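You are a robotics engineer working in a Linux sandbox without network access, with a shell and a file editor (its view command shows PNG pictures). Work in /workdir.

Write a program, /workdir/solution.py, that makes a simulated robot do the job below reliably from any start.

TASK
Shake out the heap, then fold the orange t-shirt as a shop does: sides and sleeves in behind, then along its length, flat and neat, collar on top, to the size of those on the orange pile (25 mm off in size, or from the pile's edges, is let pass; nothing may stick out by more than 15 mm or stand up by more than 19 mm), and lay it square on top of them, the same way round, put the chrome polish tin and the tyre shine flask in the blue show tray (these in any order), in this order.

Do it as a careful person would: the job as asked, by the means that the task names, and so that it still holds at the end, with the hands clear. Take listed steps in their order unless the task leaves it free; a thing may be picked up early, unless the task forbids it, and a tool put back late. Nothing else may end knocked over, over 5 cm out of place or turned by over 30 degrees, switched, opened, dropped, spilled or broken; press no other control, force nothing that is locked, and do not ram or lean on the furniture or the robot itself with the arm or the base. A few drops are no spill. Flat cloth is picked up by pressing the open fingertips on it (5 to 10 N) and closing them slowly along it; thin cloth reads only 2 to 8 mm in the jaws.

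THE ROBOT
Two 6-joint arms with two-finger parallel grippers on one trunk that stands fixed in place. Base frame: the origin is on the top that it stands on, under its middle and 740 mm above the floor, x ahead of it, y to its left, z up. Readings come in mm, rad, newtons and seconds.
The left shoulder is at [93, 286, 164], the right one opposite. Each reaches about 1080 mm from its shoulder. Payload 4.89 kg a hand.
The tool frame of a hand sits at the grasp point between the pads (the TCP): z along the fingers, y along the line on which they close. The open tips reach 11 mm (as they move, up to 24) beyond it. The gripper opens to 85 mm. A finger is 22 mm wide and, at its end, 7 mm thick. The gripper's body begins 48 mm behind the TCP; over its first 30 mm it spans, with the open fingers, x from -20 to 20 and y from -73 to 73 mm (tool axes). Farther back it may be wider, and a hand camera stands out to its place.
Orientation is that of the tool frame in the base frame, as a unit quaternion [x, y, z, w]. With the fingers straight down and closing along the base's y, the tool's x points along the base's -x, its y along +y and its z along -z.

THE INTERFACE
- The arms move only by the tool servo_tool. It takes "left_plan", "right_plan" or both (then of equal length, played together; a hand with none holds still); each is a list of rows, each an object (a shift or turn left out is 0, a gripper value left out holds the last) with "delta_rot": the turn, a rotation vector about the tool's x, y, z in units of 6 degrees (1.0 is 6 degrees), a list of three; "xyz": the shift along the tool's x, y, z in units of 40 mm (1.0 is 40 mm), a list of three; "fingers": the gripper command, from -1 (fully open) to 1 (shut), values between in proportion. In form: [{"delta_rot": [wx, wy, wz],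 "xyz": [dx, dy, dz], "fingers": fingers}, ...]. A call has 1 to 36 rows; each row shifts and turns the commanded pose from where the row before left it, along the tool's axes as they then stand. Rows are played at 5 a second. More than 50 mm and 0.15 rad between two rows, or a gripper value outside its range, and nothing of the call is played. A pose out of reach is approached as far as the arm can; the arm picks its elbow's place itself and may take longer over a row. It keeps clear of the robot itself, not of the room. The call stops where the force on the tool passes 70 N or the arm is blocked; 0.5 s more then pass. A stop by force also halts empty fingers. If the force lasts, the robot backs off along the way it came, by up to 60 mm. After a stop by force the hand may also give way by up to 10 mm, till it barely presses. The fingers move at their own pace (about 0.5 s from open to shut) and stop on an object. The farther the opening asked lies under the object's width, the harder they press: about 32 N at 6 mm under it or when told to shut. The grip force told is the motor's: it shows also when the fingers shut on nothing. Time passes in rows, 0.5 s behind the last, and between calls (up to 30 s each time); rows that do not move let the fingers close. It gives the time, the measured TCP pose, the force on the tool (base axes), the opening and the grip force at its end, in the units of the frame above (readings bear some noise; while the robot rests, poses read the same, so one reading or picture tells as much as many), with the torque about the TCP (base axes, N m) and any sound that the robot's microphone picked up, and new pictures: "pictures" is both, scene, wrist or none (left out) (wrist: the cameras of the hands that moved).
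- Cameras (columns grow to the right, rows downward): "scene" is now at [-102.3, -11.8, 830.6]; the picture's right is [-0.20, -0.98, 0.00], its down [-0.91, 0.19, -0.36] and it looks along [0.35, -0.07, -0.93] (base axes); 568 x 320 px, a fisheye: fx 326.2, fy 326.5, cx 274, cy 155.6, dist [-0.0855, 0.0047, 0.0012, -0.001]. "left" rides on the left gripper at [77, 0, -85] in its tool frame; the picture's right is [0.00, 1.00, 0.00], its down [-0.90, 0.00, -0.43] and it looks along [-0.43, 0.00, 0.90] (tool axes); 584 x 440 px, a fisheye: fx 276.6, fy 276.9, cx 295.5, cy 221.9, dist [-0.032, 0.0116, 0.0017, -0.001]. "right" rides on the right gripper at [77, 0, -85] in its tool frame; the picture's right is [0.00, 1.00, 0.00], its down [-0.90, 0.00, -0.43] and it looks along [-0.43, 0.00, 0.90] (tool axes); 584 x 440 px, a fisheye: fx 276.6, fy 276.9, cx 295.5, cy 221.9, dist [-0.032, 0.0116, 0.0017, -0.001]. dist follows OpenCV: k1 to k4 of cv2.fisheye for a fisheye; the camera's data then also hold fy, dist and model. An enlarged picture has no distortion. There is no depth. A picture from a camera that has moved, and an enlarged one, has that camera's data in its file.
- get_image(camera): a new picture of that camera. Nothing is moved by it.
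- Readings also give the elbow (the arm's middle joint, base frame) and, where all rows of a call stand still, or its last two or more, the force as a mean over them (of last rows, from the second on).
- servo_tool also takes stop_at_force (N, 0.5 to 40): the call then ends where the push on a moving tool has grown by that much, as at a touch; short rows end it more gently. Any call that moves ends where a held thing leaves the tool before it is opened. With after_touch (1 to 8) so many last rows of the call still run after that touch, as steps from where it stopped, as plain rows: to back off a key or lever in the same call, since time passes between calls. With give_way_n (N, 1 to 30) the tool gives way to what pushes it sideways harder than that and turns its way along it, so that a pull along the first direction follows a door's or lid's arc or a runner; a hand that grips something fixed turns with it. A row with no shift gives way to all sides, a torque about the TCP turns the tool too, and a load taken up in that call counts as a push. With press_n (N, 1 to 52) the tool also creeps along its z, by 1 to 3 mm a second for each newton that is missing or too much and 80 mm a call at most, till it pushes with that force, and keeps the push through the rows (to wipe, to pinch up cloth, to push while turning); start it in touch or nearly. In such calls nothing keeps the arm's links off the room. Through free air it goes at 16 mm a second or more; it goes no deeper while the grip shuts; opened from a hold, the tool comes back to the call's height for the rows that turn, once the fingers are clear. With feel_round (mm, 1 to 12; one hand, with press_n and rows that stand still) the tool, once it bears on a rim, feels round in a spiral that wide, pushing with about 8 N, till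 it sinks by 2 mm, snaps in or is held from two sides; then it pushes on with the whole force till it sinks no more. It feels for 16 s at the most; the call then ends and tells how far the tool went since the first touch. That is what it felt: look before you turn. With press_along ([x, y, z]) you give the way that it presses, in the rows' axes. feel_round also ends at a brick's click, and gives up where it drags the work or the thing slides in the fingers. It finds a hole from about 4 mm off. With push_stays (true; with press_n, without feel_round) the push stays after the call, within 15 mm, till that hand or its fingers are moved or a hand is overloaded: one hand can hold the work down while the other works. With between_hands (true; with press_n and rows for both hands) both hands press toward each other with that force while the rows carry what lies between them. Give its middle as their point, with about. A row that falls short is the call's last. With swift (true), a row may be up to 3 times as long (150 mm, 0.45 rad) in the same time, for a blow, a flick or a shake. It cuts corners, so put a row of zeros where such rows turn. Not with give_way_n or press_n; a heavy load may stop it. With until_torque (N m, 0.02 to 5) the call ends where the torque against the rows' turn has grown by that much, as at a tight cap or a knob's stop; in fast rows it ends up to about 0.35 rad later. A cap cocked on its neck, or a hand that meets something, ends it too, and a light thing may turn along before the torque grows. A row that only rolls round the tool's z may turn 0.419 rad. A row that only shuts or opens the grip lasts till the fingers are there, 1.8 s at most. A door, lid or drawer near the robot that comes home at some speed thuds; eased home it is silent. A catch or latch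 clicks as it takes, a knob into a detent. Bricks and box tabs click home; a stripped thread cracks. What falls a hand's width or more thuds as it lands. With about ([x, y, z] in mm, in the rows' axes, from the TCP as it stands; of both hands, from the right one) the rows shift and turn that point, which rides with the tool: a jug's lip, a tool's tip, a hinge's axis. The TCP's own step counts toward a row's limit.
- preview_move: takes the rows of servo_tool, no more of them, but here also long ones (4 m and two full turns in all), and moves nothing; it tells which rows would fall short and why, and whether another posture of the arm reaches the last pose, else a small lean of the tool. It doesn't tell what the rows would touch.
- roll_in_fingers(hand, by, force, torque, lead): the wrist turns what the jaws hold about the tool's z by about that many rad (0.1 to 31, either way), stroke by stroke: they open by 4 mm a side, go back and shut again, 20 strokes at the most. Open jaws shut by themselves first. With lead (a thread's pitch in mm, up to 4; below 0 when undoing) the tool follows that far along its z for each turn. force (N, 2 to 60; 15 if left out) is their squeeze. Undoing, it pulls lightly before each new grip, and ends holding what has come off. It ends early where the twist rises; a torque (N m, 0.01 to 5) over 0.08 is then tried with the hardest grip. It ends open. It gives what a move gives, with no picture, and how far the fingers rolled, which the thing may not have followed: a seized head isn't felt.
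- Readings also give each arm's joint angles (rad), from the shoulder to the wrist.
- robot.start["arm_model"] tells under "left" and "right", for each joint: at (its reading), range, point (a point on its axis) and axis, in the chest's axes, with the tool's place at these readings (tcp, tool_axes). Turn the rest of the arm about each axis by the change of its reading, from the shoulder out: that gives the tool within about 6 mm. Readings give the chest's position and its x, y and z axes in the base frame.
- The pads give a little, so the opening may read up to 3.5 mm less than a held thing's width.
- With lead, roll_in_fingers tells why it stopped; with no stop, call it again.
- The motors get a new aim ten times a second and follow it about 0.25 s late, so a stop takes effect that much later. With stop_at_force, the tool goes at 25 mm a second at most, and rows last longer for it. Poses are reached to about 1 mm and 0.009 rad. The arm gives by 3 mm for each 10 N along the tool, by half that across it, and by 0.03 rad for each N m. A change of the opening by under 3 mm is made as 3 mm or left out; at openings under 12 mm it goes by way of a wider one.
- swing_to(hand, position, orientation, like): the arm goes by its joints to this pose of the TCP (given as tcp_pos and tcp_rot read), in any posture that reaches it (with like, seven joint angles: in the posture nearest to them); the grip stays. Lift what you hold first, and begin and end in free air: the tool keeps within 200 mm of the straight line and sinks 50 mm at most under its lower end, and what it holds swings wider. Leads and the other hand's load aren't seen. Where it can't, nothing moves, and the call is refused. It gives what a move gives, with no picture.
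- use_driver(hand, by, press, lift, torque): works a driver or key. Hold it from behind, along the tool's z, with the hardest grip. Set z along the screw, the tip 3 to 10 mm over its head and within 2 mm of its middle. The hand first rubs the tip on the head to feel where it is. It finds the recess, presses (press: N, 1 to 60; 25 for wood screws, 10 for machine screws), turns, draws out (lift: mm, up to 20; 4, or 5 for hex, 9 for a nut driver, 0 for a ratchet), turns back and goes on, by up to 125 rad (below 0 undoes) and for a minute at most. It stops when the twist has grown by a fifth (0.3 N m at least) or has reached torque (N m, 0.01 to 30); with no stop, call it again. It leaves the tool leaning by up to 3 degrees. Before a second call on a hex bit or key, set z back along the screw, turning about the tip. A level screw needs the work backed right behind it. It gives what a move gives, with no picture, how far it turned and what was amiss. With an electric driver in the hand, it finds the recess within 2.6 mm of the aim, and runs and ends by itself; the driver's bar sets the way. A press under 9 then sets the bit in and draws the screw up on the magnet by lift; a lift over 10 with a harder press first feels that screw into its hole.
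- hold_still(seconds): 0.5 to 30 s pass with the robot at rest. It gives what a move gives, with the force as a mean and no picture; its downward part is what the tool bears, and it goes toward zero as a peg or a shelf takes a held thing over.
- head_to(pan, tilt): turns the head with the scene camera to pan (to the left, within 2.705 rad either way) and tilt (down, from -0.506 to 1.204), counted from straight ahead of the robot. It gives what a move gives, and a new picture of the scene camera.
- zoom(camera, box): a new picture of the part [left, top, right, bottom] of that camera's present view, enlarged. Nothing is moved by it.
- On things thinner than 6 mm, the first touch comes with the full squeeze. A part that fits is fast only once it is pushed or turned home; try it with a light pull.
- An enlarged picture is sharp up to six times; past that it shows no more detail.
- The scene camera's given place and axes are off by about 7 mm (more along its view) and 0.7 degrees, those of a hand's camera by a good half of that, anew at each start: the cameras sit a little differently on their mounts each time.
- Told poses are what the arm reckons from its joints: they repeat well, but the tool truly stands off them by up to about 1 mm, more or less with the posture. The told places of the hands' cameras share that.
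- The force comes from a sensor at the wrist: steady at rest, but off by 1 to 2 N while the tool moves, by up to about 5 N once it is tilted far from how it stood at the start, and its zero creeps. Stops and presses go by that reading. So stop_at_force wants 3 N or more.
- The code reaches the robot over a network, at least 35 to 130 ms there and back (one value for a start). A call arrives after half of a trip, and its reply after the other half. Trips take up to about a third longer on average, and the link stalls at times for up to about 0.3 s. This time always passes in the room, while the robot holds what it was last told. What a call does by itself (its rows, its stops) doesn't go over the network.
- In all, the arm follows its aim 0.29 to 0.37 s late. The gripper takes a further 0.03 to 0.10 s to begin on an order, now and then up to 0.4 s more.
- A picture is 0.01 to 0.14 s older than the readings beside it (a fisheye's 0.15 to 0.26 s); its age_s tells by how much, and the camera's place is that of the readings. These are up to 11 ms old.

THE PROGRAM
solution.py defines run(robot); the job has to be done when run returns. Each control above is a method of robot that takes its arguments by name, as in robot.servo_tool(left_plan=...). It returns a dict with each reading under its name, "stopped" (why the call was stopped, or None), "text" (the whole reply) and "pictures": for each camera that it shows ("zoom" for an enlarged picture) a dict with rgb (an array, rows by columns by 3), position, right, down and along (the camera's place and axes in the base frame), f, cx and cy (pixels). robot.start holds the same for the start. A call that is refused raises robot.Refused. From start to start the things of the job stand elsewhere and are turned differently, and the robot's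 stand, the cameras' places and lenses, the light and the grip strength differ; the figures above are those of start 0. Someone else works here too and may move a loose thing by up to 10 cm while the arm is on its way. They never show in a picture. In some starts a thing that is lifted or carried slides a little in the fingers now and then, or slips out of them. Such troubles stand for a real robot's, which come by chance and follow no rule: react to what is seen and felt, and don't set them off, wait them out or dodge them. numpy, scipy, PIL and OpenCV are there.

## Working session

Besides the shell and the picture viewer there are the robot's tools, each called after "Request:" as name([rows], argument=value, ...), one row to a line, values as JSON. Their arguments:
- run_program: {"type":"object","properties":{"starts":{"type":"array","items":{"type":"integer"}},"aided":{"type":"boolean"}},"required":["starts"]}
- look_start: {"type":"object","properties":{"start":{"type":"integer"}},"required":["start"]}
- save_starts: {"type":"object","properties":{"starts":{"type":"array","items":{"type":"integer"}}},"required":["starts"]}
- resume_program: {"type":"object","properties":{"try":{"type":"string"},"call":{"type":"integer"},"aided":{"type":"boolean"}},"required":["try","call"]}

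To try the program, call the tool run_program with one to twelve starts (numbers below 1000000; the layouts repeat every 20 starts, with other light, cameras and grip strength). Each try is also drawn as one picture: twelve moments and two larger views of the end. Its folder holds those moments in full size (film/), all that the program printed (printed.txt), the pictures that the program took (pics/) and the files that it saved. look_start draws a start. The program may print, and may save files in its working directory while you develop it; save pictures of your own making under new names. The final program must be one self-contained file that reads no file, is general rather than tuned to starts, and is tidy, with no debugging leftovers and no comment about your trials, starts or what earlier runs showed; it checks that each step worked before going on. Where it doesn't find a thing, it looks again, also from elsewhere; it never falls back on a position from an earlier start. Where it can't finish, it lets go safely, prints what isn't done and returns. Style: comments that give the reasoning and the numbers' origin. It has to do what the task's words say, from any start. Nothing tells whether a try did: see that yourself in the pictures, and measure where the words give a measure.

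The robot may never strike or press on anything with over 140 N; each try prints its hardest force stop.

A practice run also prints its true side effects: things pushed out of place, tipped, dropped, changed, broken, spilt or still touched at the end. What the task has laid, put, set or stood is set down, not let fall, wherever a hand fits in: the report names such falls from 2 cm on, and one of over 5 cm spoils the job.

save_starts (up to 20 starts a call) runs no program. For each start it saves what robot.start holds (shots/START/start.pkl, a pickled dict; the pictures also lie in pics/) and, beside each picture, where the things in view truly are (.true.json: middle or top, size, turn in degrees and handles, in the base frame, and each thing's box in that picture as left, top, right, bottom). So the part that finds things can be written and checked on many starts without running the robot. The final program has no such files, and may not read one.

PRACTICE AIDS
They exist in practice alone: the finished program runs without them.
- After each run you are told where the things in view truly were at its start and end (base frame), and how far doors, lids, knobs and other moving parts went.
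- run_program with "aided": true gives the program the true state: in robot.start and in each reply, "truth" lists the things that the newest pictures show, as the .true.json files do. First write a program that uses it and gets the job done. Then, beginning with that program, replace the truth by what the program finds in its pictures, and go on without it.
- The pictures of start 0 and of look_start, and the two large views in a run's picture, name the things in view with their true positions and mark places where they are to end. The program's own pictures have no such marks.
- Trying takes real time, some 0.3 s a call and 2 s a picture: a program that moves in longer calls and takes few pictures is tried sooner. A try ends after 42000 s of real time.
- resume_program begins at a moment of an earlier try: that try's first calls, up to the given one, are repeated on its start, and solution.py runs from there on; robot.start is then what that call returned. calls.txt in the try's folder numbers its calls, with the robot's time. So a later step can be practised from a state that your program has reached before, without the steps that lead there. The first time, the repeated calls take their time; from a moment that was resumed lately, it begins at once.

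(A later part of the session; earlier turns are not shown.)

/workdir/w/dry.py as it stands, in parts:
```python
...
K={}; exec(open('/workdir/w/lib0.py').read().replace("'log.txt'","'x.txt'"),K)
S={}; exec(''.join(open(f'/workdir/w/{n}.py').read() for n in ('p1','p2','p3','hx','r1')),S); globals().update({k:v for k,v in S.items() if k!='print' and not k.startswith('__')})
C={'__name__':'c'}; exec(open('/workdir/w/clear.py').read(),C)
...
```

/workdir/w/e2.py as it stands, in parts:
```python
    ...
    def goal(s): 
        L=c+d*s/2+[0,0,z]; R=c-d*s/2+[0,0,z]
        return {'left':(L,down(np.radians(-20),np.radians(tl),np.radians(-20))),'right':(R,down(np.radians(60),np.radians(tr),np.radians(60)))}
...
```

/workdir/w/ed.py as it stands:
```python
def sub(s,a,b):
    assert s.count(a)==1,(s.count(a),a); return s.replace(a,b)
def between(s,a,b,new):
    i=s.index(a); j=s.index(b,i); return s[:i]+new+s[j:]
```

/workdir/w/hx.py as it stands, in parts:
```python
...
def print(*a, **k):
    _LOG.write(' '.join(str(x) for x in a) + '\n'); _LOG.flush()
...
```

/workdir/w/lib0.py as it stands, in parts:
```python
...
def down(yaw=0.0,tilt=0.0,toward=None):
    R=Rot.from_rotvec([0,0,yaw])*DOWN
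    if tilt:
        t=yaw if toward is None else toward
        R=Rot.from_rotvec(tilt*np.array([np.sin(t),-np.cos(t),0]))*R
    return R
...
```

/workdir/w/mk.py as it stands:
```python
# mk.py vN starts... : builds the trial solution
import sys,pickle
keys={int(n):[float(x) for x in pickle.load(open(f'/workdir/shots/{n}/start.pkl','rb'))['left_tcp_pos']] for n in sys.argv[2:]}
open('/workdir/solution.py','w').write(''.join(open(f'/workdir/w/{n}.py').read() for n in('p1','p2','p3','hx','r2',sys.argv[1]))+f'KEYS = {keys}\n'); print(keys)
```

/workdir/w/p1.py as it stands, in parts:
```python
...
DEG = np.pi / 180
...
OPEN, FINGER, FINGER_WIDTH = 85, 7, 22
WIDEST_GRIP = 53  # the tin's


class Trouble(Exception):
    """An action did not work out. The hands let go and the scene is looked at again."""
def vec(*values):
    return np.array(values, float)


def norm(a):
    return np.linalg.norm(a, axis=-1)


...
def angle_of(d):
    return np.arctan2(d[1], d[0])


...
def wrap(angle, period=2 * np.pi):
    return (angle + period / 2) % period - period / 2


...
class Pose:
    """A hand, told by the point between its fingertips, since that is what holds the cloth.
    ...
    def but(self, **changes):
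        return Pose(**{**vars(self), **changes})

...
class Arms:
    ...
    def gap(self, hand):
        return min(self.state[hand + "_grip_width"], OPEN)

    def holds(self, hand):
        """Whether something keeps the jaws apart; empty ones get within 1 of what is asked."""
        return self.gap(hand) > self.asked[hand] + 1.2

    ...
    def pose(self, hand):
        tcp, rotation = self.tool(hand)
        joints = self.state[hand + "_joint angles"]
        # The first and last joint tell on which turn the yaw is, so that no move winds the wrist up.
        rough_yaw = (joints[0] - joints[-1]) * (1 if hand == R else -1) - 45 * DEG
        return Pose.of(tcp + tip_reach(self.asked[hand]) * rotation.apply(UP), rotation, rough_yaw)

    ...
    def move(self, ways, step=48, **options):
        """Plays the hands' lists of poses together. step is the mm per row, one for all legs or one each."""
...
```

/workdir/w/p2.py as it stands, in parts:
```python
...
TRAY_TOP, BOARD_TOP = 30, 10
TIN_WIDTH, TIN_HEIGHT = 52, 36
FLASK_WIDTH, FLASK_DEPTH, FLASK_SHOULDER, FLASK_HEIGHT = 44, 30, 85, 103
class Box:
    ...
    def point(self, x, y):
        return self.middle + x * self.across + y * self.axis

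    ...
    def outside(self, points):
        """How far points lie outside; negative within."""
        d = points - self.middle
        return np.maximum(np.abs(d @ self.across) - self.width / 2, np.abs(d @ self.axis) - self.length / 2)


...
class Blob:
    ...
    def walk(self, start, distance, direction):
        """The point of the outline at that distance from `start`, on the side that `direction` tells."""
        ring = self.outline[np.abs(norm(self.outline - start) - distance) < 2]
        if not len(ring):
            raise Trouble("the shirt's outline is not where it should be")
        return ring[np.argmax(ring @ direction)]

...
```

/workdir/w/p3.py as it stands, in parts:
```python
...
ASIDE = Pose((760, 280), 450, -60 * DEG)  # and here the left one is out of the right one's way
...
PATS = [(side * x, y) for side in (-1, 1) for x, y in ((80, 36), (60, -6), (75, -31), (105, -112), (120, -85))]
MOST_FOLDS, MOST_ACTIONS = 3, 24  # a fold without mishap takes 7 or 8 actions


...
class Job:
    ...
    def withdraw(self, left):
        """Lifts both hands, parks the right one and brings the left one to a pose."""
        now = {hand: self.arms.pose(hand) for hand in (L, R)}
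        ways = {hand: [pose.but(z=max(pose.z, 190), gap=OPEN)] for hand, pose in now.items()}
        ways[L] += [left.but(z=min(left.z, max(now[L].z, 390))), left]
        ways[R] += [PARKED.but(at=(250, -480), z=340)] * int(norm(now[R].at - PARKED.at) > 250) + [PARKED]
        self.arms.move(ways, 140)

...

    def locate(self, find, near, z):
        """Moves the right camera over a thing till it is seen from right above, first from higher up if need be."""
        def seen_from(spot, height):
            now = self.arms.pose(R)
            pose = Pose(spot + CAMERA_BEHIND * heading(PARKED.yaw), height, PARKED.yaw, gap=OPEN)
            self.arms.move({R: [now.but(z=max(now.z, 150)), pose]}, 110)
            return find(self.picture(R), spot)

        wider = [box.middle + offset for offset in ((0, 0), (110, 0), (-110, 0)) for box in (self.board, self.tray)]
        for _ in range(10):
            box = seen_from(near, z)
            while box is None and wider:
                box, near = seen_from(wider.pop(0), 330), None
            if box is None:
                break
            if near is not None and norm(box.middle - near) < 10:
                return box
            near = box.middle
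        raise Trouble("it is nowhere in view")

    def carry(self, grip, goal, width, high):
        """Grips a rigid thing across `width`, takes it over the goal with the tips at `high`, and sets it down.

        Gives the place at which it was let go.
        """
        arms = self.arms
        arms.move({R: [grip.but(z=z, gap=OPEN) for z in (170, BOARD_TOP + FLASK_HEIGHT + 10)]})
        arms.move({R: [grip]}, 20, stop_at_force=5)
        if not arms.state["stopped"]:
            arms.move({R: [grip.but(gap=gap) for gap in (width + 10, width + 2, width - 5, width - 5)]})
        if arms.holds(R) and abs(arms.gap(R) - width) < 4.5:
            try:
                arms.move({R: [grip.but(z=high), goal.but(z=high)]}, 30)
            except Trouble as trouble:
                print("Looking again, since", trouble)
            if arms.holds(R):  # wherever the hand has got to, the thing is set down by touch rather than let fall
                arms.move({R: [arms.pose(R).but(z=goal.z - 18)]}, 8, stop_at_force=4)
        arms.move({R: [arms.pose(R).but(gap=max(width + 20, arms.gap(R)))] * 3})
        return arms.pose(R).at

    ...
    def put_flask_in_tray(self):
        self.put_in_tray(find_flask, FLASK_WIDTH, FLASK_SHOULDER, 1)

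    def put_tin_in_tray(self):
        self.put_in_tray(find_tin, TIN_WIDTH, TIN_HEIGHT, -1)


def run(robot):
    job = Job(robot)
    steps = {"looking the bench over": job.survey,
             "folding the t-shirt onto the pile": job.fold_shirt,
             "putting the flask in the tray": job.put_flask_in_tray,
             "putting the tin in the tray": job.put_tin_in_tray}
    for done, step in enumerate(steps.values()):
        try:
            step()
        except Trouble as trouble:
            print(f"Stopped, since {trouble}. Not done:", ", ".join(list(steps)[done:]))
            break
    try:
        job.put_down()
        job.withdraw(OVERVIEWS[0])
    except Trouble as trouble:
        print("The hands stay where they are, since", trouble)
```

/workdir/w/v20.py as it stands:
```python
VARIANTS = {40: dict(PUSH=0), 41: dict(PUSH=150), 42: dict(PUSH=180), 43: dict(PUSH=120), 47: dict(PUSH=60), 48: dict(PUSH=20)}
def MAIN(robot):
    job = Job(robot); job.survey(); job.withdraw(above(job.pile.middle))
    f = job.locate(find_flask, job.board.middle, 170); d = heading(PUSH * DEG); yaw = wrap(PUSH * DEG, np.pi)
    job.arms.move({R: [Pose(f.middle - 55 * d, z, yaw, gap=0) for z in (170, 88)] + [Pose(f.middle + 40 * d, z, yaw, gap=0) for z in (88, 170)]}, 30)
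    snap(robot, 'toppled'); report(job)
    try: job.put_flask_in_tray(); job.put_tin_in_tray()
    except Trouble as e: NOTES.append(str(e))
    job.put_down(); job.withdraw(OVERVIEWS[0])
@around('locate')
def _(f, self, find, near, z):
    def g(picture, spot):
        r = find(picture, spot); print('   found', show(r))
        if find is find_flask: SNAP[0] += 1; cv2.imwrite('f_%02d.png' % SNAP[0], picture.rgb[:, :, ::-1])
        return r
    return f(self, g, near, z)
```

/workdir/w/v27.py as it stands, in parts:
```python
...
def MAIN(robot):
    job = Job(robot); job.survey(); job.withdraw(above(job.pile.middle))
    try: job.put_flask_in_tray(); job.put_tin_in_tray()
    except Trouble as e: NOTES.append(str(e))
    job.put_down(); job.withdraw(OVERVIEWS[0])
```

```bash
cd /workdir && cat > /tmp/e.py <<'EOF'
exec(open('w/ed.py').read())
s=open('w/p1.py').read()
s=sub(s,"WIDEST_GRIP = 53  # the tin's\n","")
open('w/p1.py','w').write(s)
s=open('w/p3.py').read()
s=sub(s,"MOST_FOLDS, MOST_ACTIONS = 3, 24  # a fold without mishap takes 7 or 8 actions\n",
 "MOST_FOLDS, MOST_ACTIONS = 3, 24  # without mishap a fold takes 7 or 8 actions, and filling the tray takes 2\n")
s=between(s,"    def carry(self, grip, goal, width, high):","def run(robot):",'''    def carry(self, grip, goal, widths, high):
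        """Grips a rigid thing across one of its widths, takes it over the goal at `high`, and sets it down.

        Gives the place at which it was let go.
        """
        arms = self.arms
        arms.move({R: [grip.but(z=z, gap=OPEN) for z in (170, BOARD_TOP + FLASK_HEIGHT + 10)]})
        arms.move({R: [grip]}, 20, stop_at_force=5)
        if not arms.state["stopped"]:
            gaps = [*np.arange(max(widths) + 10, min(widths), -8), min(widths) - 5, min(widths) - 5]
            arms.move({R: [grip.but(gap=gap) for gap in gaps]})
        # The pads give by up to 3.5. Any wider, the jaws have the thing askew, or the tray's wall with it.
        if arms.holds(R) and any(-3.5 < arms.gap(R) - width < 2 for width in widths):
            try:
                arms.move({R: [grip.but(z=high), goal.but(z=high)]}, 30)
            except Trouble as trouble:
                print("Looking again, since", trouble)
            if arms.holds(R):  # wherever the hand has got to, the thing is set down by touch rather than let fall
                arms.move({R: [arms.pose(R).but(z=goal.z - 18)]}, 8, stop_at_force=4)
        arms.move({R: [arms.pose(R).but(gap=min(max(arms.gap(R), *widths) + 20, OPEN))] * 3})
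        return arms.pose(R).at

    def stand_up(self, flask):
        """Lays a toppled flask across the arm's way in the lane, where the wrist has room, and turns it upright."""
        widths = FLASK_WIDTH, FLASK_DEPTH  # it may lie on either side
        spot, to_foot = vec(self.things_end + 130, self.right_edge + 180), vec(0, -1 if flask.axis[1] > 0 else 1)
        yaw, turn = wrap(angle_of(flask.axis), np.pi), wrap(angle_of(to_foot) - angle_of(-flask.axis))
        if norm(flask.middle - spot) > 30 or abs(turn) > 5 * DEG:
            # It is taken 20 nearer its foot, since its cap may have come to rest on the tin.
            grip = Pose(flask.point(0, -20), BOARD_TOP + 6, yaw)
            return self.carry(grip, grip.but(at=spot + 20 * to_foot, yaw=yaw + turn), widths, 75)
        grip = Pose(flask.middle - 5 * to_foot, FLASK_DEPTH / 2, angle_of(to_foot), 45 * DEG * to_foot)
        return self.carry(grip, grip.but(z=FLASK_SHOULDER / 2 + 5, lean=-grip.lean), widths, 75)

    def put_in_tray(self, thing, goal, width, height):
        """Carries a standing thing to its place in the tray, gripped across `width` near the top of its body."""
        # The fingertips clear the rim by the body's whole height, so however far it slides, it can't catch there.
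        # The grip is shallow, so that it still hasn't far to fall if it slips out.
        high, depth = TRAY_TOP + height + 1, 22
        # In the tray the jaws close across it, and the camera stands out away from the flask.
        yaw = grip_yaw = angle_of(self.tray.axis)
        if thing.length > thing.width:
            grip_yaw = wrap(angle_of(thing.across), np.pi)
            yaw = grip_yaw + wrap(yaw - grip_yaw, np.pi)
        z = BOARD_TOP * (self.board.outside(thing.middle) < 0) + height - depth
        return self.carry(Pose(thing.middle, z, grip_yaw), Pose(goal, z, yaw), [width], high)

    def fill_tray(self):
        """Looks and acts in turn till both things are seen to stand in the tray."""
        self.withdraw(ASIDE)
        flask_at = tin_at = self.board.middle
        for _ in range(MOST_ACTIONS):
            tray = self.tray = self.locate("tray", find_tray, self.tray.middle, 260)
            flask = self.locate("flask", find_flask, flask_at, 170)
            # The tin may stand anywhere in the tray, but the flask has to leave one half free for it.
            if flask.length > FLASK_WIDTH + 12:
                flask_at = self.stand_up(flask)
            elif norm(flask.middle - tray.point(0, TRAY_HALF)) > 20:
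                flask_at = self.put_in_tray(flask, tray.point(0, TRAY_HALF), FLASK_WIDTH, FLASK_SHOULDER)
            else:
                flask_at, tin = flask.middle, self.locate("tin", find_tin, tin_at, 170)
                if tray.outside(tin.middle) < -20:
                    return
                tin_at = self.put_in_tray(tin, tray.point(0, -TRAY_HALF), TIN_WIDTH, TIN_HEIGHT)
        raise Trouble("they would not stay standing in the tray")


''')
s=sub(s,"def locate(self, find, near, z):","def locate(self, name, find, near, z):")
s=sub(s,'raise Trouble("it is nowhere in view")','raise Trouble(f"the {name} is nowhere in view")')
s=sub(s,'''             "putting the flask in the tray": job.put_flask_in_tray,
             "putting the tin in the tray": job.put_tin_in_tray}''','''             "putting the flask and the tin in the tray": job.fill_tray}''')
s=sub(s,"MOST_FOLDS, MOST_ACTIONS =","TRAY_HALF = 38  # from the tray's middle to the middle of either half\nMOST_FOLDS, MOST_ACTIONS =")
open('w/p3.py','w').write(s)
for n in ('v27','v20'):
    s=open(f'w/{n}.py').read()
    s=s.replace("job.put_flask_in_tray(); job.put_tin_in_tray()","job.fill_tray()").replace("job.locate(find_flask","job.locate('flask', find_flask").replace("def _(f, self, find, near, z)","def _(f, self, name, find, near, z)").replace("f(self, g, near, z)","f(self, name, g, near, z)")
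    open(f'w/{n}.py','w').write(s)
EOF
python3 /tmp/e.py; cat w/dr.sh; grep -ln "put_flask_in_tray\|put_in_tray" w/*.py | tr '\n' ' '
cat w/p1.py w/p2.py w/p3.py > /tmp/all.py; python3 - <<'EOF'
import ast,re,collections
src=open('/tmp/all.py').read(); t=ast.parse(src)
names=collections.Counter()
for n in ast.walk(t):
    if isinstance(n,ast.Name): names[n.id]+=1
    elif isinstance(n,ast.Attribute): names[n.attr]+=1
    elif isinstance(n,(ast.FunctionDef,ast.ClassDef)): names[n.name]+=1
    elif isinstance(n,ast.arg): names[n.arg]+=1
defs=set()
for n in ast.walk(t):
    if isinstance(n,ast.Name) and isinstance(n.ctx,ast.Store): defs.add(n.id)
    elif isinstance(n,ast.Attribute) and isinstance(n.ctx,ast.Store): defs.add(n.attr)
    elif isinstance(n,(ast.FunctionDef,ast.ClassDef)): defs.add(n.name)
    elif isinstance(n,ast.arg): defs.add(n.arg)
print([d for d in defs if names[d]==1]); print([i for i,l in enumerate(src.split('\n')) if len(l)>120])
EOF
```

```text
cd /workdir; awk 'length>120{print FILENAME": "FNR}' w/p1.py w/p2.py w/p3.py
python3 w/dry.py 1 0 3 17 18 7; grep -E "START|IKFAIL|JUMP|CLOSE|TROUBLE|== (stack|centre|pat|shake|fold|turn|lay|put|stand)" /tmp/dry/log.txt | grep -v "no picture" | cut -c1-100 | awk '/^==/{l=$2;next} {print l": "$0}' | uniq | head -50
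w/final_028.py w/hx.py w/p3.py w/p3_009.py w/p3_010.py w/p3_012.py w/p3_013.py w/p3_014.py w/p3_017.py w/p3_019.py w/p3_023.py w/p3_024.py w/p3_025.py w/p3_026.py w/p3_028.py w/r1_017.py w/r2_017.py ['run']
[]
```

```bash
cd /workdir && sed -i 's/        if thing.length > thing.width:$/        if thing.length > thing.width:  # only the round tin can be gripped any way round/' w/p3.py && grep -l "left the tool" runs/02[4-7]_*/log.txt | tr '\n' ' '; python3 w/mk.py v27 49
```

```text
runs/024_start44/log.txt runs/024_start50/log.txt runs/024_start56/log.txt runs/024_start60/log.txt runs/024_start63/log.txt runs/025_start50/log.txt runs/025_start56/log.txt runs/025_start63/log.txt runs/026_start44/log.txt runs/026_start56/log.txt runs/026_start57/log.txt runs/026_start63/log.txt runs/027_start46/log.txt runs/027_start52/log.txt {49: [506.4, 315.3, 335.2]}
```

Request:
run_program(starts=[118,111,44,50,56,57,60,63,46,52,49,45], aided=true)

```text
start 118: the program ran to its end; ended at 106 s after 71 calls; force stops 0; side effects: none; picture: runs/029_start118/film.png
truly, at the start (base frame, mm): orange t-shirt middle [570.0, 218.0, 44.0], its own corners (two of the hem, then the upper outer ends) [[642.0, 158.0, 4.0], [549.0, 213.0, 2.0], [715.0, 250.0, 12.0], [576.0, 128.0, 1.0]], the middle of its top edge [515.0, 318.0, 5.0], 12% lying open; chrome polish tin middle [434.0, -20.0, 28.0], turned 130.0 degrees; meet tray top [225.0, 40.0, 4.0], turned 72.0 degrees; tyre shine flask middle [365.0, -78.0, 62.0], turned 130.0 degrees; polish board middle [400.0, -49.0, 5.0], turned 130.0 degrees; blue show tray middle [225.0, 40.0, 15.0], turned 72.0 degrees
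truly, at the end (base frame, mm): orange t-shirt middle [570.0, 218.0, 44.0], its own corners (two of the hem, then the upper outer ends) [[642.0, 158.0, 4.0], [549.0, 213.0, 2.0], [715.0, 250.0, 12.0], [576.0, 128.0, 1.0]], the middle of its top edge [515.0, 318.0, 5.0], 12% lying open; chrome polish tin middle [258.0, 27.0, 22.0], turned 132.0 degrees; meet tray top [225.0, 40.0, 4.0], turned 72.0 degrees; tyre shine flask middle [190.0, 51.0, 56.0], turned 71.0 degrees

start 111: the program ran to its end; ended at 103 s after 71 calls; force stops 0; side effects: none; picture: runs/029_start111/film.png
truly, at the start (base frame, mm): orange t-shirt middle [590.0, 262.0, 44.0], its own corners (two of the hem, then the upper outer ends) [[518.0, 323.0, 4.0], [611.0, 268.0, 2.0], [444.0, 230.0, 12.0], [583.0, 353.0, 1.0]], the middle of its top edge [645.0, 162.0, 5.0], 12% lying open; chrome polish tin middle [476.0, -60.0, 28.0], turned 135.0 degrees; meet tray top [247.0, 82.0, 4.0], turned 19.0 degrees; tyre shine flask middle [412.0, -124.0, 62.0], turned 135.0 degrees; polish board middle [444.0, -92.0, 5.0], turned 135.0 degrees; folded orange t-shirt middle [667.0, 630.0, 29.0], turned 43.0 degrees; folded orange t-shirt middle [675.0, 630.0, 10.0], turned 40.0 degrees; white washing tub middle [933.0, 411.0, 40.0], turned 43.0 degrees
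truly, at the end (base frame, mm): orange t-shirt middle [590.0, 262.0, 44.0], its own corners (two of the hem, then the upper outer ends) [[518.0, 323.0, 4.0], [611.0, 268.0, 2.0], [444.0, 230.0, 12.0], [583.0, 353.0, 1.0]], the middle of its top edge [645.0, 162.0, 5.0], 12% lying open; chrome polish tin middle [256.0, 46.0, 22.0], turned 135.0 degrees; meet tray top [247.0, 82.0, 4.0], turned 19.0 degrees; tyre shine flask middle [230.0, 117.0, 56.0], turned -161.0 degrees

start 44: the program ran to its end; ended at 99 s after 71 calls; force stops 0; side effects: none; picture: runs/029_start44/film.png
truly, at the start (base frame, mm): orange t-shirt middle [590.0, 262.0, 44.0], its own corners (two of the hem, then the upper outer ends) [[518.0, 323.0, 4.0], [611.0, 268.0, 2.0], [444.0, 230.0, 12.0], [583.0, 353.0, 1.0]], the middle of its top edge [645.0, 162.0, 5.0], 12% lying open; chrome polish tin middle [372.0, -215.0, 28.0], turned 3.0 degrees; meet tray top [223.0, 66.0, 4.0], turned 29.0 degrees; tyre shine flask middle [367.0, -125.0, 62.0], turned 3.0 degrees; polish board middle [369.0, -170.0, 5.0], turned 3.0 degrees; folded orange t-shirt middle [679.0, 692.0, 29.0], turned 43.0 degrees; folded orange t-shirt middle [687.0, 692.0, 10.0], turned 40.0 degrees; white washing tub middle [959.0, 442.0, 40.0], turned 45.0 degrees
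truly, at the end (base frame, mm): orange t-shirt middle [590.0, 262.0, 44.0], its own corners (two of the hem, then the upper outer ends) [[518.0, 323.0, 4.0], [611.0, 268.0, 2.0], [444.0, 230.0, 12.0], [583.0, 353.0, 1.0]], the middle of its top edge [645.0, 162.0, 5.0], 12% lying open; chrome polish tin middle [242.0, 32.0, 22.0], turned 3.0 degrees; meet tray top [223.0, 66.0, 4.0], turned 29.0 degrees; tyre shine flask middle [204.0, 98.0, 56.0], turned 29.0 degrees; polish board middle [369.0, -170.0, 5.0], turned 3.0 degrees

start 50: the program ran to its end; ended at 104 s after 71 calls; force stops 0; side effects: none; picture: runs/029_start50/film.png
truly, at the start (base frame, mm): orange t-shirt middle [519.0, 191.0, 44.0], its own corners (two of the hem, then the upper outer ends) [[447.0, 252.0, 4.0], [540.0, 197.0, 2.0], [374.0, 159.0, 12.0], [513.0, 282.0, 1.0]], the middle of its top edge [574.0, 92.0, 5.0], 12% lying open; chrome polish tin middle [411.0, -146.0, 28.0], turned 149.0 degrees; meet tray top [209.0, -14.0, 4.0], turned 31.0 degrees; tyre shine flask middle [364.0, -222.0, 62.0], turned 149.0 degrees; polish board middle [387.0, -184.0, 5.0], turned 149.0 degrees
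truly, at the end (base frame, mm): orange t-shirt middle [519.0, 191.0, 44.0], its own corners (two of the hem, then the upper outer ends) [[447.0, 252.0, 4.0], [540.0, 197.0, 2.0], [374.0, 159.0, 12.0], [513.0, 282.0, 1.0]], the middle of its top edge [574.0, 92.0, 5.0], 12% lying open; chrome polish tin middle [229.0, -47.0, 22.0], turned 149.0 degrees; meet tray top [209.0, -14.0, 4.0], turned 31.0 degrees; tyre shine flask middle [192.0, 17.0, 56.0], turned -149.0 degrees; polish board middle [387.0, -184.0, 5.0], turned 149.0 degrees

start 56: the program ran to its end; ended at 103 s after 74 calls; force stops 0; side effects: none; picture: runs/029_start56/film.png
truly, at the start (base frame, mm): orange t-shirt middle [535.0, 183.0, 44.0], its own corners (two of the hem, then the upper outer ends) [[606.0, 123.0, 4.0], [514.0, 178.0, 2.0], [680.0, 215.0, 12.0], [541.0, 92.0, 1.0]], the middle of its top edge [479.0, 283.0, 5.0], 12% lying open; chrome polish tin middle [286.0, -194.0, 28.0], turned -49.0 degrees; meet tray top [207.0, 24.0, 4.0], turned 82.0 degrees; tyre shine flask middle [354.0, -134.0, 62.0], turned -49.0 degrees; polish board middle [320.0, -164.0, 5.0], turned -49.0 degrees
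truly, at the end (base frame, mm): orange t-shirt middle [535.0, 183.0, 44.0], its own corners (two of the hem, then the upper outer ends) [[606.0, 123.0, 4.0], [514.0, 178.0, 2.0], [680.0, 215.0, 12.0], [541.0, 92.0, 1.0]], the middle of its top edge [479.0, 283.0, 5.0], 12% lying open; chrome polish tin middle [245.0, 21.0, 22.0], turned -49.0 degrees; meet tray top [207.0, 24.0, 4.0], turned 82.0 degrees; tyre shine flask middle [170.0, 30.0, 56.0], turned -97.0 degrees; polish board middle [320.0, -164.0, 5.0], turned -49.0 degrees

start 57: the program ran to its end; ended at 99 s after 71 calls; force stops 0; side effects: none; picture: runs/029_start57/film.png
truly, at the start (base frame, mm): orange t-shirt middle [519.0, 191.0, 44.0], its own corners (two of the hem, then the upper outer ends) [[447.0, 252.0, 4.0], [540.0, 197.0, 2.0], [374.0, 159.0, 12.0], [513.0, 282.0, 1.0]], the middle of its top edge [574.0, 92.0, 5.0], 12% lying open; chrome polish tin middle [410.0, -127.0, 28.0], turned 136.0 degrees; meet tray top [188.0, -66.0, 4.0], turned 77.0 degrees; tyre shine flask middle [348.0, -193.0, 62.0], turned 136.0 degrees; polish board middle [379.0, -160.0, 5.0], turned 136.0 degrees
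truly, at the end (base frame, mm): orange t-shirt middle [519.0, 191.0, 44.0], its own corners (two of the hem, then the upper outer ends) [[447.0, 252.0, 4.0], [540.0, 197.0, 2.0], [374.0, 159.0, 12.0], [513.0, 282.0, 1.0]], the middle of its top edge [574.0, 92.0, 5.0], 12% lying open; chrome polish tin middle [226.0, -74.0, 22.0], turned 137.0 degrees; meet tray top [188.0, -66.0, 4.0], turned 77.0 degrees; tyre shine flask middle [150.0, -56.0, 56.0], turned 76.0 degrees; polish board middle [379.0, -160.0, 5.0], turned 136.0 degrees

start 60: the program ran to its end; ended at 98 s after 71 calls; force stops 0; side effects: none; picture: runs/029_start60/film.png
truly, at the start (base frame, mm): orange t-shirt middle [519.0, 262.0, 44.0], its own corners (two of the hem, then the upper outer ends) [[447.0, 323.0, 4.0], [540.0, 268.0, 2.0], [374.0, 230.0, 12.0], [513.0, 353.0, 1.0]], the middle of its top edge [574.0, 162.0, 5.0], 12% lying open; chrome polish tin middle [289.0, -126.0, 28.0], turned -173.0 degrees; meet tray top [196.0, 72.0, 4.0], turned 42.0 degrees; tyre shine flask middle [300.0, -215.0, 62.0], turned -173.0 degrees; folded orange t-shirt middle [586.0, 616.0, 29.0], turned 45.0 degrees; folded orange t-shirt middle [594.0, 616.0, 10.0], turned 42.0 degrees; white washing tub middle [882.0, 441.0, 40.0], turned 44.0 degrees; polish board middle [295.0, -170.0, 5.0], turned -173.0 degrees
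truly, at the end (base frame, mm): orange t-shirt middle [519.0, 262.0, 44.0], its own corners (two of the hem, then the upper outer ends) [[447.0, 323.0, 4.0], [540.0, 268.0, 2.0], [374.0, 230.0, 12.0], [513.0, 353.0, 1.0]], the middle of its top edge [574.0, 162.0, 5.0], 12% lying open; chrome polish tin middle [218.0, 41.0, 22.0], turned -172.0 degrees; meet tray top [196.0, 72.0, 4.0], turned 42.0 degrees; tyre shine flask middle [166.0, 99.0, 56.0], turned -138.0 degrees; polish board middle [295.0, -171.0, 5.0], turned -173.0 degrees

start 63: the program ran to its end; ended at 99 s after 71 calls; force stops 0; side effects: none; picture: runs/029_start63/film.png
truly, at the start (base frame, mm): orange t-shirt middle [519.0, 333.0, 44.0], its own corners (two of the hem, then the upper outer ends) [[447.0, 393.0, 4.0], [540.0, 338.0, 2.0], [374.0, 301.0, 12.0], [513.0, 424.0, 1.0]], the middle of its top edge [574.0, 233.0, 5.0], 12% lying open; chrome polish tin middle [368.0, 18.0, 28.0], turned 176.0 degrees; meet tray top [174.0, 84.0, 4.0], turned 45.0 degrees; tyre shine flask middle [362.0, -72.0, 62.0], turned 176.0 degrees; polish board middle [365.0, -27.0, 5.0], turned 176.0 degrees; folded orange t-shirt middle [616.0, 715.0, 29.0], turned 44.0 degrees; folded orange t-shirt middle [624.0, 715.0, 10.0], turned 41.0 degrees; blue show tray middle [174.0, 84.0, 15.0], turned 45.0 degrees
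truly, at the end (base frame, mm): orange t-shirt middle [519.0, 333.0, 44.0], its own corners (two of the hem, then the upper outer ends) [[447.0, 393.0, 4.0], [540.0, 338.0, 2.0], [374.0, 301.0, 12.0], [513.0, 424.0, 1.0]], the middle of its top edge [574.0, 233.0, 5.0], 12% lying open; chrome polish tin middle [200.0, 57.0, 22.0], turned 177.0 degrees; meet tray top [174.0, 84.0, 4.0], turned 45.0 degrees; tyre shine flask middle [146.0, 112.0, 56.0], turned -135.0 degrees

start 46: the program ran to its end; ended at 101 s after 71 calls; force stops 0; side effects: none; picture: runs/029_start46/film.png
truly, at the start (base frame, mm): orange t-shirt middle [570.0, 218.0, 44.0], its own corners (two of the hem, then the upper outer ends) [[642.0, 158.0, 4.0], [549.0, 213.0, 2.0], [715.0, 250.0, 12.0], [576.0, 128.0, 1.0]], the middle of its top edge [515.0, 318.0, 5.0], 12% lying open; chrome polish tin middle [407.0, -196.0, 28.0], turned 41.0 degrees; meet tray top [224.0, 68.0, 4.0], turned 18.0 degrees; tyre shine flask middle [348.0, -128.0, 62.0], turned 41.0 degrees; polish board middle [378.0, -162.0, 5.0], turned 41.0 degrees
truly, at the end (base frame, mm): orange t-shirt middle [570.0, 218.0, 44.0], its own corners (two of the hem, then the upper outer ends) [[642.0, 158.0, 4.0], [549.0, 213.0, 2.0], [715.0, 250.0, 12.0], [576.0, 128.0, 1.0]], the middle of its top edge [515.0, 318.0, 5.0], 12% lying open; chrome polish tin middle [232.0, 32.0, 22.0], turned 41.0 degrees; meet tray top [224.0, 68.0, 4.0], turned 18.0 degrees; tyre shine flask middle [209.0, 104.0, 56.0], turned 18.0 degrees; polish board middle [378.0, -162.0, 5.0], turned 41.0 degrees

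start 52: the program ran to its end; ended at 99 s after 71 calls; force stops 0; side effects: none; picture: runs/029_start52/film.png
truly, at the start (base frame, mm): orange t-shirt middle [590.0, 262.0, 44.0], its own corners (two of the hem, then the upper outer ends) [[518.0, 323.0, 4.0], [611.0, 268.0, 2.0], [444.0, 230.0, 12.0], [583.0, 353.0, 1.0]], the middle of its top edge [645.0, 162.0, 5.0], 12% lying open; chrome polish tin middle [332.0, -179.0, 28.0], turned -45.0 degrees; meet tray top [225.0, 51.0, 4.0], turned 62.0 degrees; tyre shine flask middle [395.0, -115.0, 62.0], turned -45.0 degrees; polish board middle [364.0, -147.0, 5.0], turned -45.0 degrees
truly, at the end (base frame, mm): orange t-shirt middle [590.0, 262.0, 44.0], its own corners (two of the hem, then the upper outer ends) [[518.0, 323.0, 4.0], [611.0, 268.0, 2.0], [444.0, 230.0, 12.0], [583.0, 353.0, 1.0]], the middle of its top edge [645.0, 162.0, 5.0], 12% lying open; chrome polish tin middle [255.0, 36.0, 22.0], turned -37.0 degrees; meet tray top [225.0, 51.0, 4.0], turned 62.0 degrees; tyre shine flask middle [188.0, 70.0, 56.0], turned -118.0 degrees; polish board middle [364.0, -147.0, 5.0], turned -45.0 degrees

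start 49: the program ran to its end; ended at 125 s after 88 calls; force stops 0; side effects: none; picture: runs/029_start49/film.png
truly, at the start (base frame, mm): orange t-shirt middle [570.0, 218.0, 44.0], its own corners (two of the hem, then the upper outer ends) [[642.0, 158.0, 4.0], [549.0, 213.0, 2.0], [715.0, 250.0, 12.0], [576.0, 128.0, 1.0]], the middle of its top edge [515.0, 318.0, 5.0], 12% lying open; chrome polish tin middle [365.0, -172.0, 28.0], turned -23.0 degrees; meet tray top [238.0, 81.0, 4.0], turned 42.0 degrees; tyre shine flask middle [400.0, -89.0, 62.0], turned -23.0 degrees; polish board middle [383.0, -130.0, 5.0], turned -23.0 degrees; blue show tray middle [238.0, 81.0, 15.0], turned 42.0 degrees
truly, at the end (base frame, mm): orange t-shirt middle [570.0, 218.0, 44.0], its own corners (two of the hem, then the upper outer ends) [[642.0, 158.0, 4.0], [549.0, 213.0, 2.0], [715.0, 250.0, 12.0], [576.0, 128.0, 1.0]], the middle of its top edge [515.0, 318.0, 5.0], 12% lying open; chrome polish tin middle [265.0, 55.0, 22.0], turned -18.0 degrees; meet tray top [238.0, 81.0, 4.0], turned 42.0 degrees; tyre shine flask middle [214.0, 107.0, 56.0], turned 43.0 degrees; polish board middle [383.0, -130.0, 5.0], turned -23.0 degrees

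start 45: the program ran to its end; ended at 101 s after 71 calls; force stops 0; side effects: none; picture: runs/029_start45/film.png
truly, at the start (base frame, mm): orange t-shirt middle [590.0, 262.0, 44.0], its own corners (two of the hem, then the upper outer ends) [[518.0, 323.0, 4.0], [611.0, 268.0, 2.0], [444.0, 230.0, 12.0], [583.0, 353.0, 1.0]], the middle of its top edge [645.0, 162.0, 5.0], 12% lying open; chrome polish tin middle [451.0, -154.0, 28.0], turned 103.0 degrees; meet tray top [237.0, 10.0, 4.0], turned 59.0 degrees; tyre shine flask middle [363.0, -175.0, 62.0], turned 103.0 degrees; polish board middle [407.0, -164.0, 5.0], turned 103.0 degrees
truly, at the end (base frame, mm): orange t-shirt middle [590.0, 262.0, 44.0], its own corners (two of the hem, then the upper outer ends) [[518.0, 323.0, 4.0], [611.0, 268.0, 2.0], [444.0, 230.0, 12.0], [583.0, 353.0, 1.0]], the middle of its top edge [645.0, 162.0, 5.0], 12% lying open; chrome polish tin middle [270.0, -8.0, 22.0], turned 104.0 degrees; meet tray top [237.0, 10.0, 4.0], turned 59.0 degrees; tyre shine flask middle [206.0, 32.0, 56.0], turned 59.0 degrees; polish board middle [407.0, -164.0, 5.0], turned 104.0 degrees
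```

```bash
cd /workdir; grep -E "==|left the|Looking|w[3-5][0-9]\.[0-9] g[1-3]" runs/029_start49/log.txt | tail -32 | cut -c1-170; python3 - <<'EOF'
import re
s=open('/workdir/w/v20.py').read()
s=s.replace(s.split('\n')[0],"VARIANTS = {40: dict(PUSH=0), 41: dict(PUSH=150), 42: dict(PUSH=180), 43: dict(PUSH=120), 47: dict(PUSH=60), 48: dict(PUSH=20), 44: dict(PUSH=None), 45: dict(PUSH=None)}")
if 'PUSH is None' not in s:
    s=s.replace("def MAIN(robot):\n","def MAIN(robot):\n    global PUSH\n").replace("170); d = heading","170)\n    if PUSH is None: PUSH = wrap(angle_of(f.axis), np.pi) / DEG\n    d = heading")
open('/workdir/w/v20.py','w').write(s)
EOF
python3 w/mk.py v20 40 41 42 43 44 45 47 48
```

```text
== survey () min 0.0
== find_pile ([953.4  -6.1]) min 0.2
== find_pile ([950.5  -6.7]) min 0.6
== locate (tray, find_tray, [ 222.2 -108.7], 260) min 0.7
== locate (flask, find_flask, [ 178.6 -360.1], 170) min 0.8
== put_in_tray (Box([ 220.5 -349.1] 22.6deg 28x42), [228.3 -75.7], 44, 85) min 0.9
 39 servo_tool  4 wall   1.9 t=49.1 | R [ 220.7 -348.8   72.6] y22 l0 w44.4 g19 F[ 0.3  0.3 -0.9] 
 40 servo_tool 12 wall   3.9 t=52.3 | R [227.1 -75.3 115.8] y87 l0 w44.4 g19 F[-0.  -0.6 -1. ] 
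 41 servo_tool  8 wall   3.9 t=55.6 | R [227.9 -75.8  63.3] y87 l0 w44.0 g18 F[0.5 0.4 0.6] stopped in row 8 (right hand): the force on the tool changed by as much as was
== locate (tray, find_tray, [ 226.5 -113.6], 260) min 1.2
== locate (flask, find_flask, [227.  -75.6], 170) min 1.2
== locate (tin, find_tin, [ 178.6 -360.1], 170) min 1.3
== put_in_tray (Box([ 137.6 -384.1] 0.0deg 52x52), [ 224.7 -151.8], 52, 36) min 1.5
 57 servo_tool  4 wall   2.2 t=79.0 | R [ 137.3 -383.7   24.6] y87 l0 w50.8 g18 F[ 0.4  0.4 -1. ] 
 58 servo_tool 11 wall   2.1 t=81.0 | R [ 181.2 -269.1   67.4] y87 l0 w46.4 g0 F[ 0.1 -0.   0.2] stopped in row 7 (right hand): the held thing left the tool; the commande
Looking again, since a move was stopped: stopped in row 7 (right hand): the held thing left the tool; the commanded pose is now the measured one
== locate (tray, find_tray, [ 226.4 -113.9], 260) min 1.7
== locate (flask, find_flask, [228.2 -78. ], 170) min 1.7
== locate (tin, find_tin, [ 181.5 -269. ], 170) min 1.8
== put_in_tray (Box([ 151.5 -336. ] 0.0deg 52x52), [ 225.  -151.7], 52, 36) min 2.0
 74 servo_tool  4 wall   2.2 t=104.3 | R [ 151.3 -336.2   25. ] y87 l0 w50.8 g18 F[-0.2  0.2 -1.1] 
 75 servo_tool  9 wall   3.1 t=106.9 | R [ 225.3 -151.6   66.5] y87 l0 w50.8 g18 F[-0.3 -0.1 -0.6] 
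 76 servo_tool  8 wall   3.7 t=110.0 | R [ 226.3 -151.6   15. ] y87 l0 w50.8 g19 F[0.1 0.2 1.1] stopped in row 8 (right hand): the force on the tool changed by as much as
== locate (tray, find_tray, [ 226.7 -113.8], 260) min 2.3
== locate (flask, find_flask, [228.4 -77.7], 170) min 2.3
== locate (tin, find_tin, [ 225.9 -152.2], 170) min 2.4
== put_down () min 2.5
{40: [483.1, 285.7, 342.4], 41: [622.8, 465.3, 295.5], 42: [572.4, 339.7, 332.8], 43: [511.6, 567.0, 385.0], 44: [649.5, 408.4, 286.7], 45: [507.6, 238.8, 318.6], 47: [496.7, 261.8, 311.6], 48: [548.7, 313.0, 355.2]}
```

Request:
run_program(starts=[40,41,42,43,44,45,47,48], aided=true)

```text
start 40: the program ran to its end; ended at 156 s after 100 calls; force stops 0; side effects: none; picture: runs/030_start40/film.png
truly, at the start (base frame, mm): orange t-shirt middle [519.0, 262.0, 44.0], its own corners (two of the hem, then the upper outer ends) [[447.0, 323.0, 4.0], [540.0, 268.0, 2.0], [374.0, 230.0, 12.0], [513.0, 353.0, 1.0]], the middle of its top edge [574.0, 162.0, 5.0], 12% lying open; chrome polish tin middle [289.0, -126.0, 28.0], turned -173.0 degrees; meet tray top [196.0, 72.0, 4.0], turned 42.0 degrees; tyre shine flask middle [300.0, -215.0, 62.0], turned -173.0 degrees; polish board middle [295.0, -170.0, 5.0], turned -173.0 degrees
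truly, at the end (base frame, mm): orange t-shirt middle [519.0, 262.0, 44.0], its own corners (two of the hem, then the upper outer ends) [[447.0, 323.0, 4.0], [540.0, 268.0, 2.0], [374.0, 230.0, 12.0], [513.0, 353.0, 1.0]], the middle of its top edge [574.0, 162.0, 5.0], 12% lying open; chrome polish tin middle [220.0, 45.0, 22.0], turned -174.0 degrees; meet tray top [196.0, 72.0, 4.0], turned 42.0 degrees; tyre shine flask middle [170.0, 101.0, 56.0], turned -138.0 degrees; polish board middle [295.0, -170.0, 5.0], turned -173.0 degrees
stand_up stand_up

start 41: the program ran to its end; ended at 224 s after 140 calls; force stops 0; side effects: none; picture: runs/030_start41/film.png
truly, at the start (base frame, mm): orange t-shirt middle [590.0, 262.0, 44.0], its own corners (two of the hem, then the upper outer ends) [[518.0, 323.0, 4.0], [611.0, 268.0, 2.0], [444.0, 230.0, 12.0], [583.0, 353.0, 1.0]], the middle of its top edge [645.0, 162.0, 5.0], 12% lying open; chrome polish tin middle [396.0, -99.0, 28.0], turned -179.0 degrees; meet tray top [226.0, 59.0, 4.0], turned 45.0 degrees; tyre shine flask middle [397.0, -189.0, 62.0], turned -179.0 degrees; folded orange t-shirt middle [649.0, 654.0, 29.0], turned 59.0 degrees; folded orange t-shirt middle [656.0, 656.0, 10.0], turned 56.0 degrees; polish board middle [396.0, -144.0, 5.0], turned -179.0 degrees; white washing tub middle [964.0, 452.0, 40.0], turned 45.0 degrees
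truly, at the end (base frame, mm): orange t-shirt middle [590.0, 262.0, 44.0], its own corners (two of the hem, then the upper outer ends) [[518.0, 323.0, 4.0], [611.0, 268.0, 2.0], [444.0, 230.0, 12.0], [583.0, 353.0, 1.0]], the middle of its top edge [645.0, 162.0, 5.0], 12% lying open; chrome polish tin middle [255.0, 34.0, 22.0], turned -179.0 degrees; meet tray top [226.0, 59.0, 4.0], turned 45.0 degrees; tyre shine flask middle [200.0, 87.0, 56.0], turned 46.0 degrees; polish board middle [397.0, -144.0, 5.0], turned -179.0 degrees
stand_up stand_up stand_up stand_up

start 42: the program ran to its end; ended at 199 s after 124 calls; force stops 0; side effects: none; picture: runs/030_start42/film.png
truly, at the start (base frame, mm): orange t-shirt middle [590.0, 262.0, 44.0], its own corners (two of the hem, then the upper outer ends) [[518.0, 323.0, 4.0], [611.0, 268.0, 2.0], [444.0, 230.0, 12.0], [583.0, 353.0, 1.0]], the middle of its top edge [645.0, 162.0, 5.0], 12% lying open; chrome polish tin middle [373.0, -91.0, 28.0], turned -140.0 degrees; meet tray top [221.0, 37.0, 4.0], turned 14.0 degrees; tyre shine flask middle [431.0, -160.0, 62.0], turned -140.0 degrees; polish board middle [402.0, -125.0, 5.0], turned -140.0 degrees; folded orange t-shirt middle [649.0, 627.0, 29.0], turned 35.0 degrees; folded orange t-shirt middle [657.0, 626.0, 10.0], turned 32.0 degrees
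truly, at the end (base frame, mm): orange t-shirt middle [590.0, 262.0, 44.0], its own corners (two of the hem, then the upper outer ends) [[518.0, 323.0, 4.0], [611.0, 268.0, 2.0], [444.0, 230.0, 12.0], [583.0, 353.0, 1.0]], the middle of its top edge [645.0, 162.0, 5.0], 12% lying open; chrome polish tin middle [232.0, 1.0, 22.0], turned -139.0 degrees; meet tray top [221.0, 37.0, 4.0], turned 14.0 degrees; tyre shine flask middle [214.0, 73.0, 56.0], turned -166.0 degrees; polish board middle [402.0, -125.0, 5.0], turned -140.0 degrees
stand_up stand_up stand_up

start 43: the program ran to its end; ended at 173 s after 109 calls; force stops 0; side effects: none; picture: runs/030_start43/film.png
truly, at the start (base frame, mm): orange t-shirt middle [519.0, 333.0, 44.0], its own corners (two of the hem, then the upper outer ends) [[447.0, 393.0, 4.0], [540.0, 338.0, 2.0], [374.0, 301.0, 12.0], [513.0, 424.0, 1.0]], the middle of its top edge [574.0, 233.0, 5.0], 12% lying open; chrome polish tin middle [368.0, 18.0, 28.0], turned 176.0 degrees; meet tray top [174.0, 84.0, 4.0], turned 45.0 degrees; tyre shine flask middle [362.0, -72.0, 62.0], turned 176.0 degrees; polish board middle [365.0, -27.0, 5.0], turned 176.0 degrees; folded orange t-shirt middle [616.0, 715.0, 29.0], turned 44.0 degrees; folded orange t-shirt middle [624.0, 715.0, 10.0], turned 41.0 degrees
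truly, at the end (base frame, mm): orange t-shirt middle [519.0, 333.0, 43.0], its own corners (two of the hem, then the upper outer ends) [[447.0, 393.0, 4.0], [540.0, 338.0, 2.0], [373.0, 299.0, 12.0], [513.0, 424.0, 1.0]], the middle of its top edge [574.0, 233.0, 5.0], 12% lying open; chrome polish tin middle [203.0, 57.0, 22.0], turned 177.0 degrees; meet tray top [174.0, 84.0, 4.0], turned 45.0 degrees; tyre shine flask middle [149.0, 111.0, 56.0], turned -135.0 degrees
stand_up stand_up

start 44: the program ran to its end; ended at 166 s after 109 calls; force stops 0; side effects: none; picture: runs/030_start44/film.png
truly, at the start (base frame, mm): orange t-shirt middle [590.0, 262.0, 44.0], its own corners (two of the hem, then the upper outer ends) [[518.0, 323.0, 4.0], [611.0, 268.0, 2.0], [444.0, 230.0, 12.0], [583.0, 353.0, 1.0]], the middle of its top edge [645.0, 162.0, 5.0], 12% lying open; chrome polish tin middle [372.0, -215.0, 28.0], turned 3.0 degrees; meet tray top [223.0, 66.0, 4.0], turned 29.0 degrees; tyre shine flask middle [367.0, -125.0, 62.0], turned 3.0 degrees; polish board middle [369.0, -170.0, 5.0], turned 3.0 degrees; folded orange t-shirt middle [679.0, 692.0, 29.0], turned 43.0 degrees; folded orange t-shirt middle [687.0, 692.0, 10.0], turned 40.0 degrees; white washing tub middle [959.0, 442.0, 40.0], turned 45.0 degrees
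truly, at the end (base frame, mm): orange t-shirt middle [590.0, 262.0, 44.0], its own corners (two of the hem, then the upper outer ends) [[518.0, 323.0, 4.0], [611.0, 268.0, 2.0], [444.0, 230.0, 12.0], [583.0, 353.0, 1.0]], the middle of its top edge [645.0, 162.0, 5.0], 12% lying open; chrome polish tin middle [242.0, 32.0, 22.0], turned 3.0 degrees; meet tray top [223.0, 66.0, 4.0], turned 29.0 degrees; tyre shine flask middle [205.0, 99.0, 56.0], turned 29.0 degrees; polish board middle [369.0, -170.0, 5.0], turned 3.0 degrees
stand_up stand_up

start 45: the program ran to its end; ended at 160 s after 109 calls; force stops 0; side effects: none; picture: runs/030_start45/film.png
truly, at the start (base frame, mm): orange t-shirt middle [590.0, 262.0, 44.0], its own corners (two of the hem, then the upper outer ends) [[518.0, 323.0, 4.0], [611.0, 268.0, 2.0], [444.0, 230.0, 12.0], [583.0, 353.0, 1.0]], the middle of its top edge [645.0, 162.0, 5.0], 12% lying open; chrome polish tin middle [451.0, -154.0, 28.0], turned 103.0 degrees; meet tray top [237.0, 10.0, 4.0], turned 59.0 degrees; tyre shine flask middle [363.0, -175.0, 62.0], turned 103.0 degrees; polish board middle [407.0, -164.0, 5.0], turned 103.0 degrees
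truly, at the end (base frame, mm): orange t-shirt middle [590.0, 262.0, 44.0], its own corners (two of the hem, then the upper outer ends) [[518.0, 323.0, 4.0], [611.0, 268.0, 2.0], [444.0, 230.0, 12.0], [583.0, 353.0, 1.0]], the middle of its top edge [645.0, 162.0, 5.0], 12% lying open; chrome polish tin middle [269.0, -8.0, 22.0], turned 104.0 degrees; meet tray top [237.0, 10.0, 4.0], turned 59.0 degrees; tyre shine flask middle [205.0, 30.0, 56.0], turned 59.0 degrees; polish board middle [407.0, -164.0, 5.0], turned 103.0 degrees
stand_up stand_up

start 47: the program ran to its end; ended at 163 s after 109 calls; force stops 0; side effects: none; picture: runs/030_start47/film.png
truly, at the start (base frame, mm): orange t-shirt middle [590.0, 262.0, 44.0], its own corners (two of the hem, then the upper outer ends) [[518.0, 323.0, 4.0], [611.0, 268.0, 2.0], [444.0, 230.0, 12.0], [583.0, 353.0, 1.0]], the middle of its top edge [645.0, 162.0, 5.0], 12% lying open; chrome polish tin middle [394.0, -140.0, 28.0], turned -66.0 degrees; meet tray top [228.0, 49.0, 4.0], turned 27.0 degrees; tyre shine flask middle [476.0, -103.0, 62.0], turned -66.0 degrees; polish board middle [435.0, -121.0, 5.0], turned -66.0 degrees
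truly, at the end (base frame, mm): orange t-shirt middle [590.0, 262.0, 44.0], its own corners (two of the hem, then the upper outer ends) [[518.0, 323.0, 4.0], [611.0, 268.0, 2.0], [444.0, 230.0, 12.0], [583.0, 353.0, 1.0]], the middle of its top edge [645.0, 162.0, 5.0], 12% lying open; chrome polish tin middle [243.0, 16.0, 22.0], turned -66.0 degrees; meet tray top [228.0, 49.0, 4.0], turned 27.0 degrees; tyre shine flask middle [208.0, 83.0, 56.0], turned 27.0 degrees; polish board middle [435.0, -121.0, 5.0], turned -66.0 degrees
stand_up stand_up

start 48: the program ran to its end; ended at 200 s after 138 calls; force stops 0; side effects: none; picture: runs/030_start48/film.png
truly, at the start (base frame, mm): orange t-shirt middle [590.0, 262.0, 44.0], its own corners (two of the hem, then the upper outer ends) [[518.0, 323.0, 4.0], [611.0, 268.0, 2.0], [444.0, 230.0, 12.0], [583.0, 353.0, 1.0]], the middle of its top edge [645.0, 162.0, 5.0], 12% lying open; chrome polish tin middle [383.0, -77.0, 28.0], turned -162.0 degrees; meet tray top [257.0, 59.0, 4.0], turned 40.0 degrees; tyre shine flask middle [410.0, -162.0, 62.0], turned -162.0 degrees; polish board middle [397.0, -119.0, 5.0], turned -162.0 degrees
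truly, at the end (base frame, mm): orange t-shirt middle [590.0, 262.0, 44.0], its own corners (two of the hem, then the upper outer ends) [[518.0, 323.0, 4.0], [611.0, 268.0, 2.0], [444.0, 230.0, 12.0], [583.0, 353.0, 1.0]], the middle of its top edge [645.0, 162.0, 5.0], 12% lying open; chrome polish tin middle [448.0, 79.0, 26.0], turned -132.0 degrees; meet tray top [257.0, 59.0, 4.0], turned 40.0 degrees; tyre shine flask middle [232.0, 88.0, 56.0], turned -141.0 degrees; polish board middle [396.0, -120.0, 5.0], turned -162.0 degrees
stand_up stand_up the tin is nowhere in view
```

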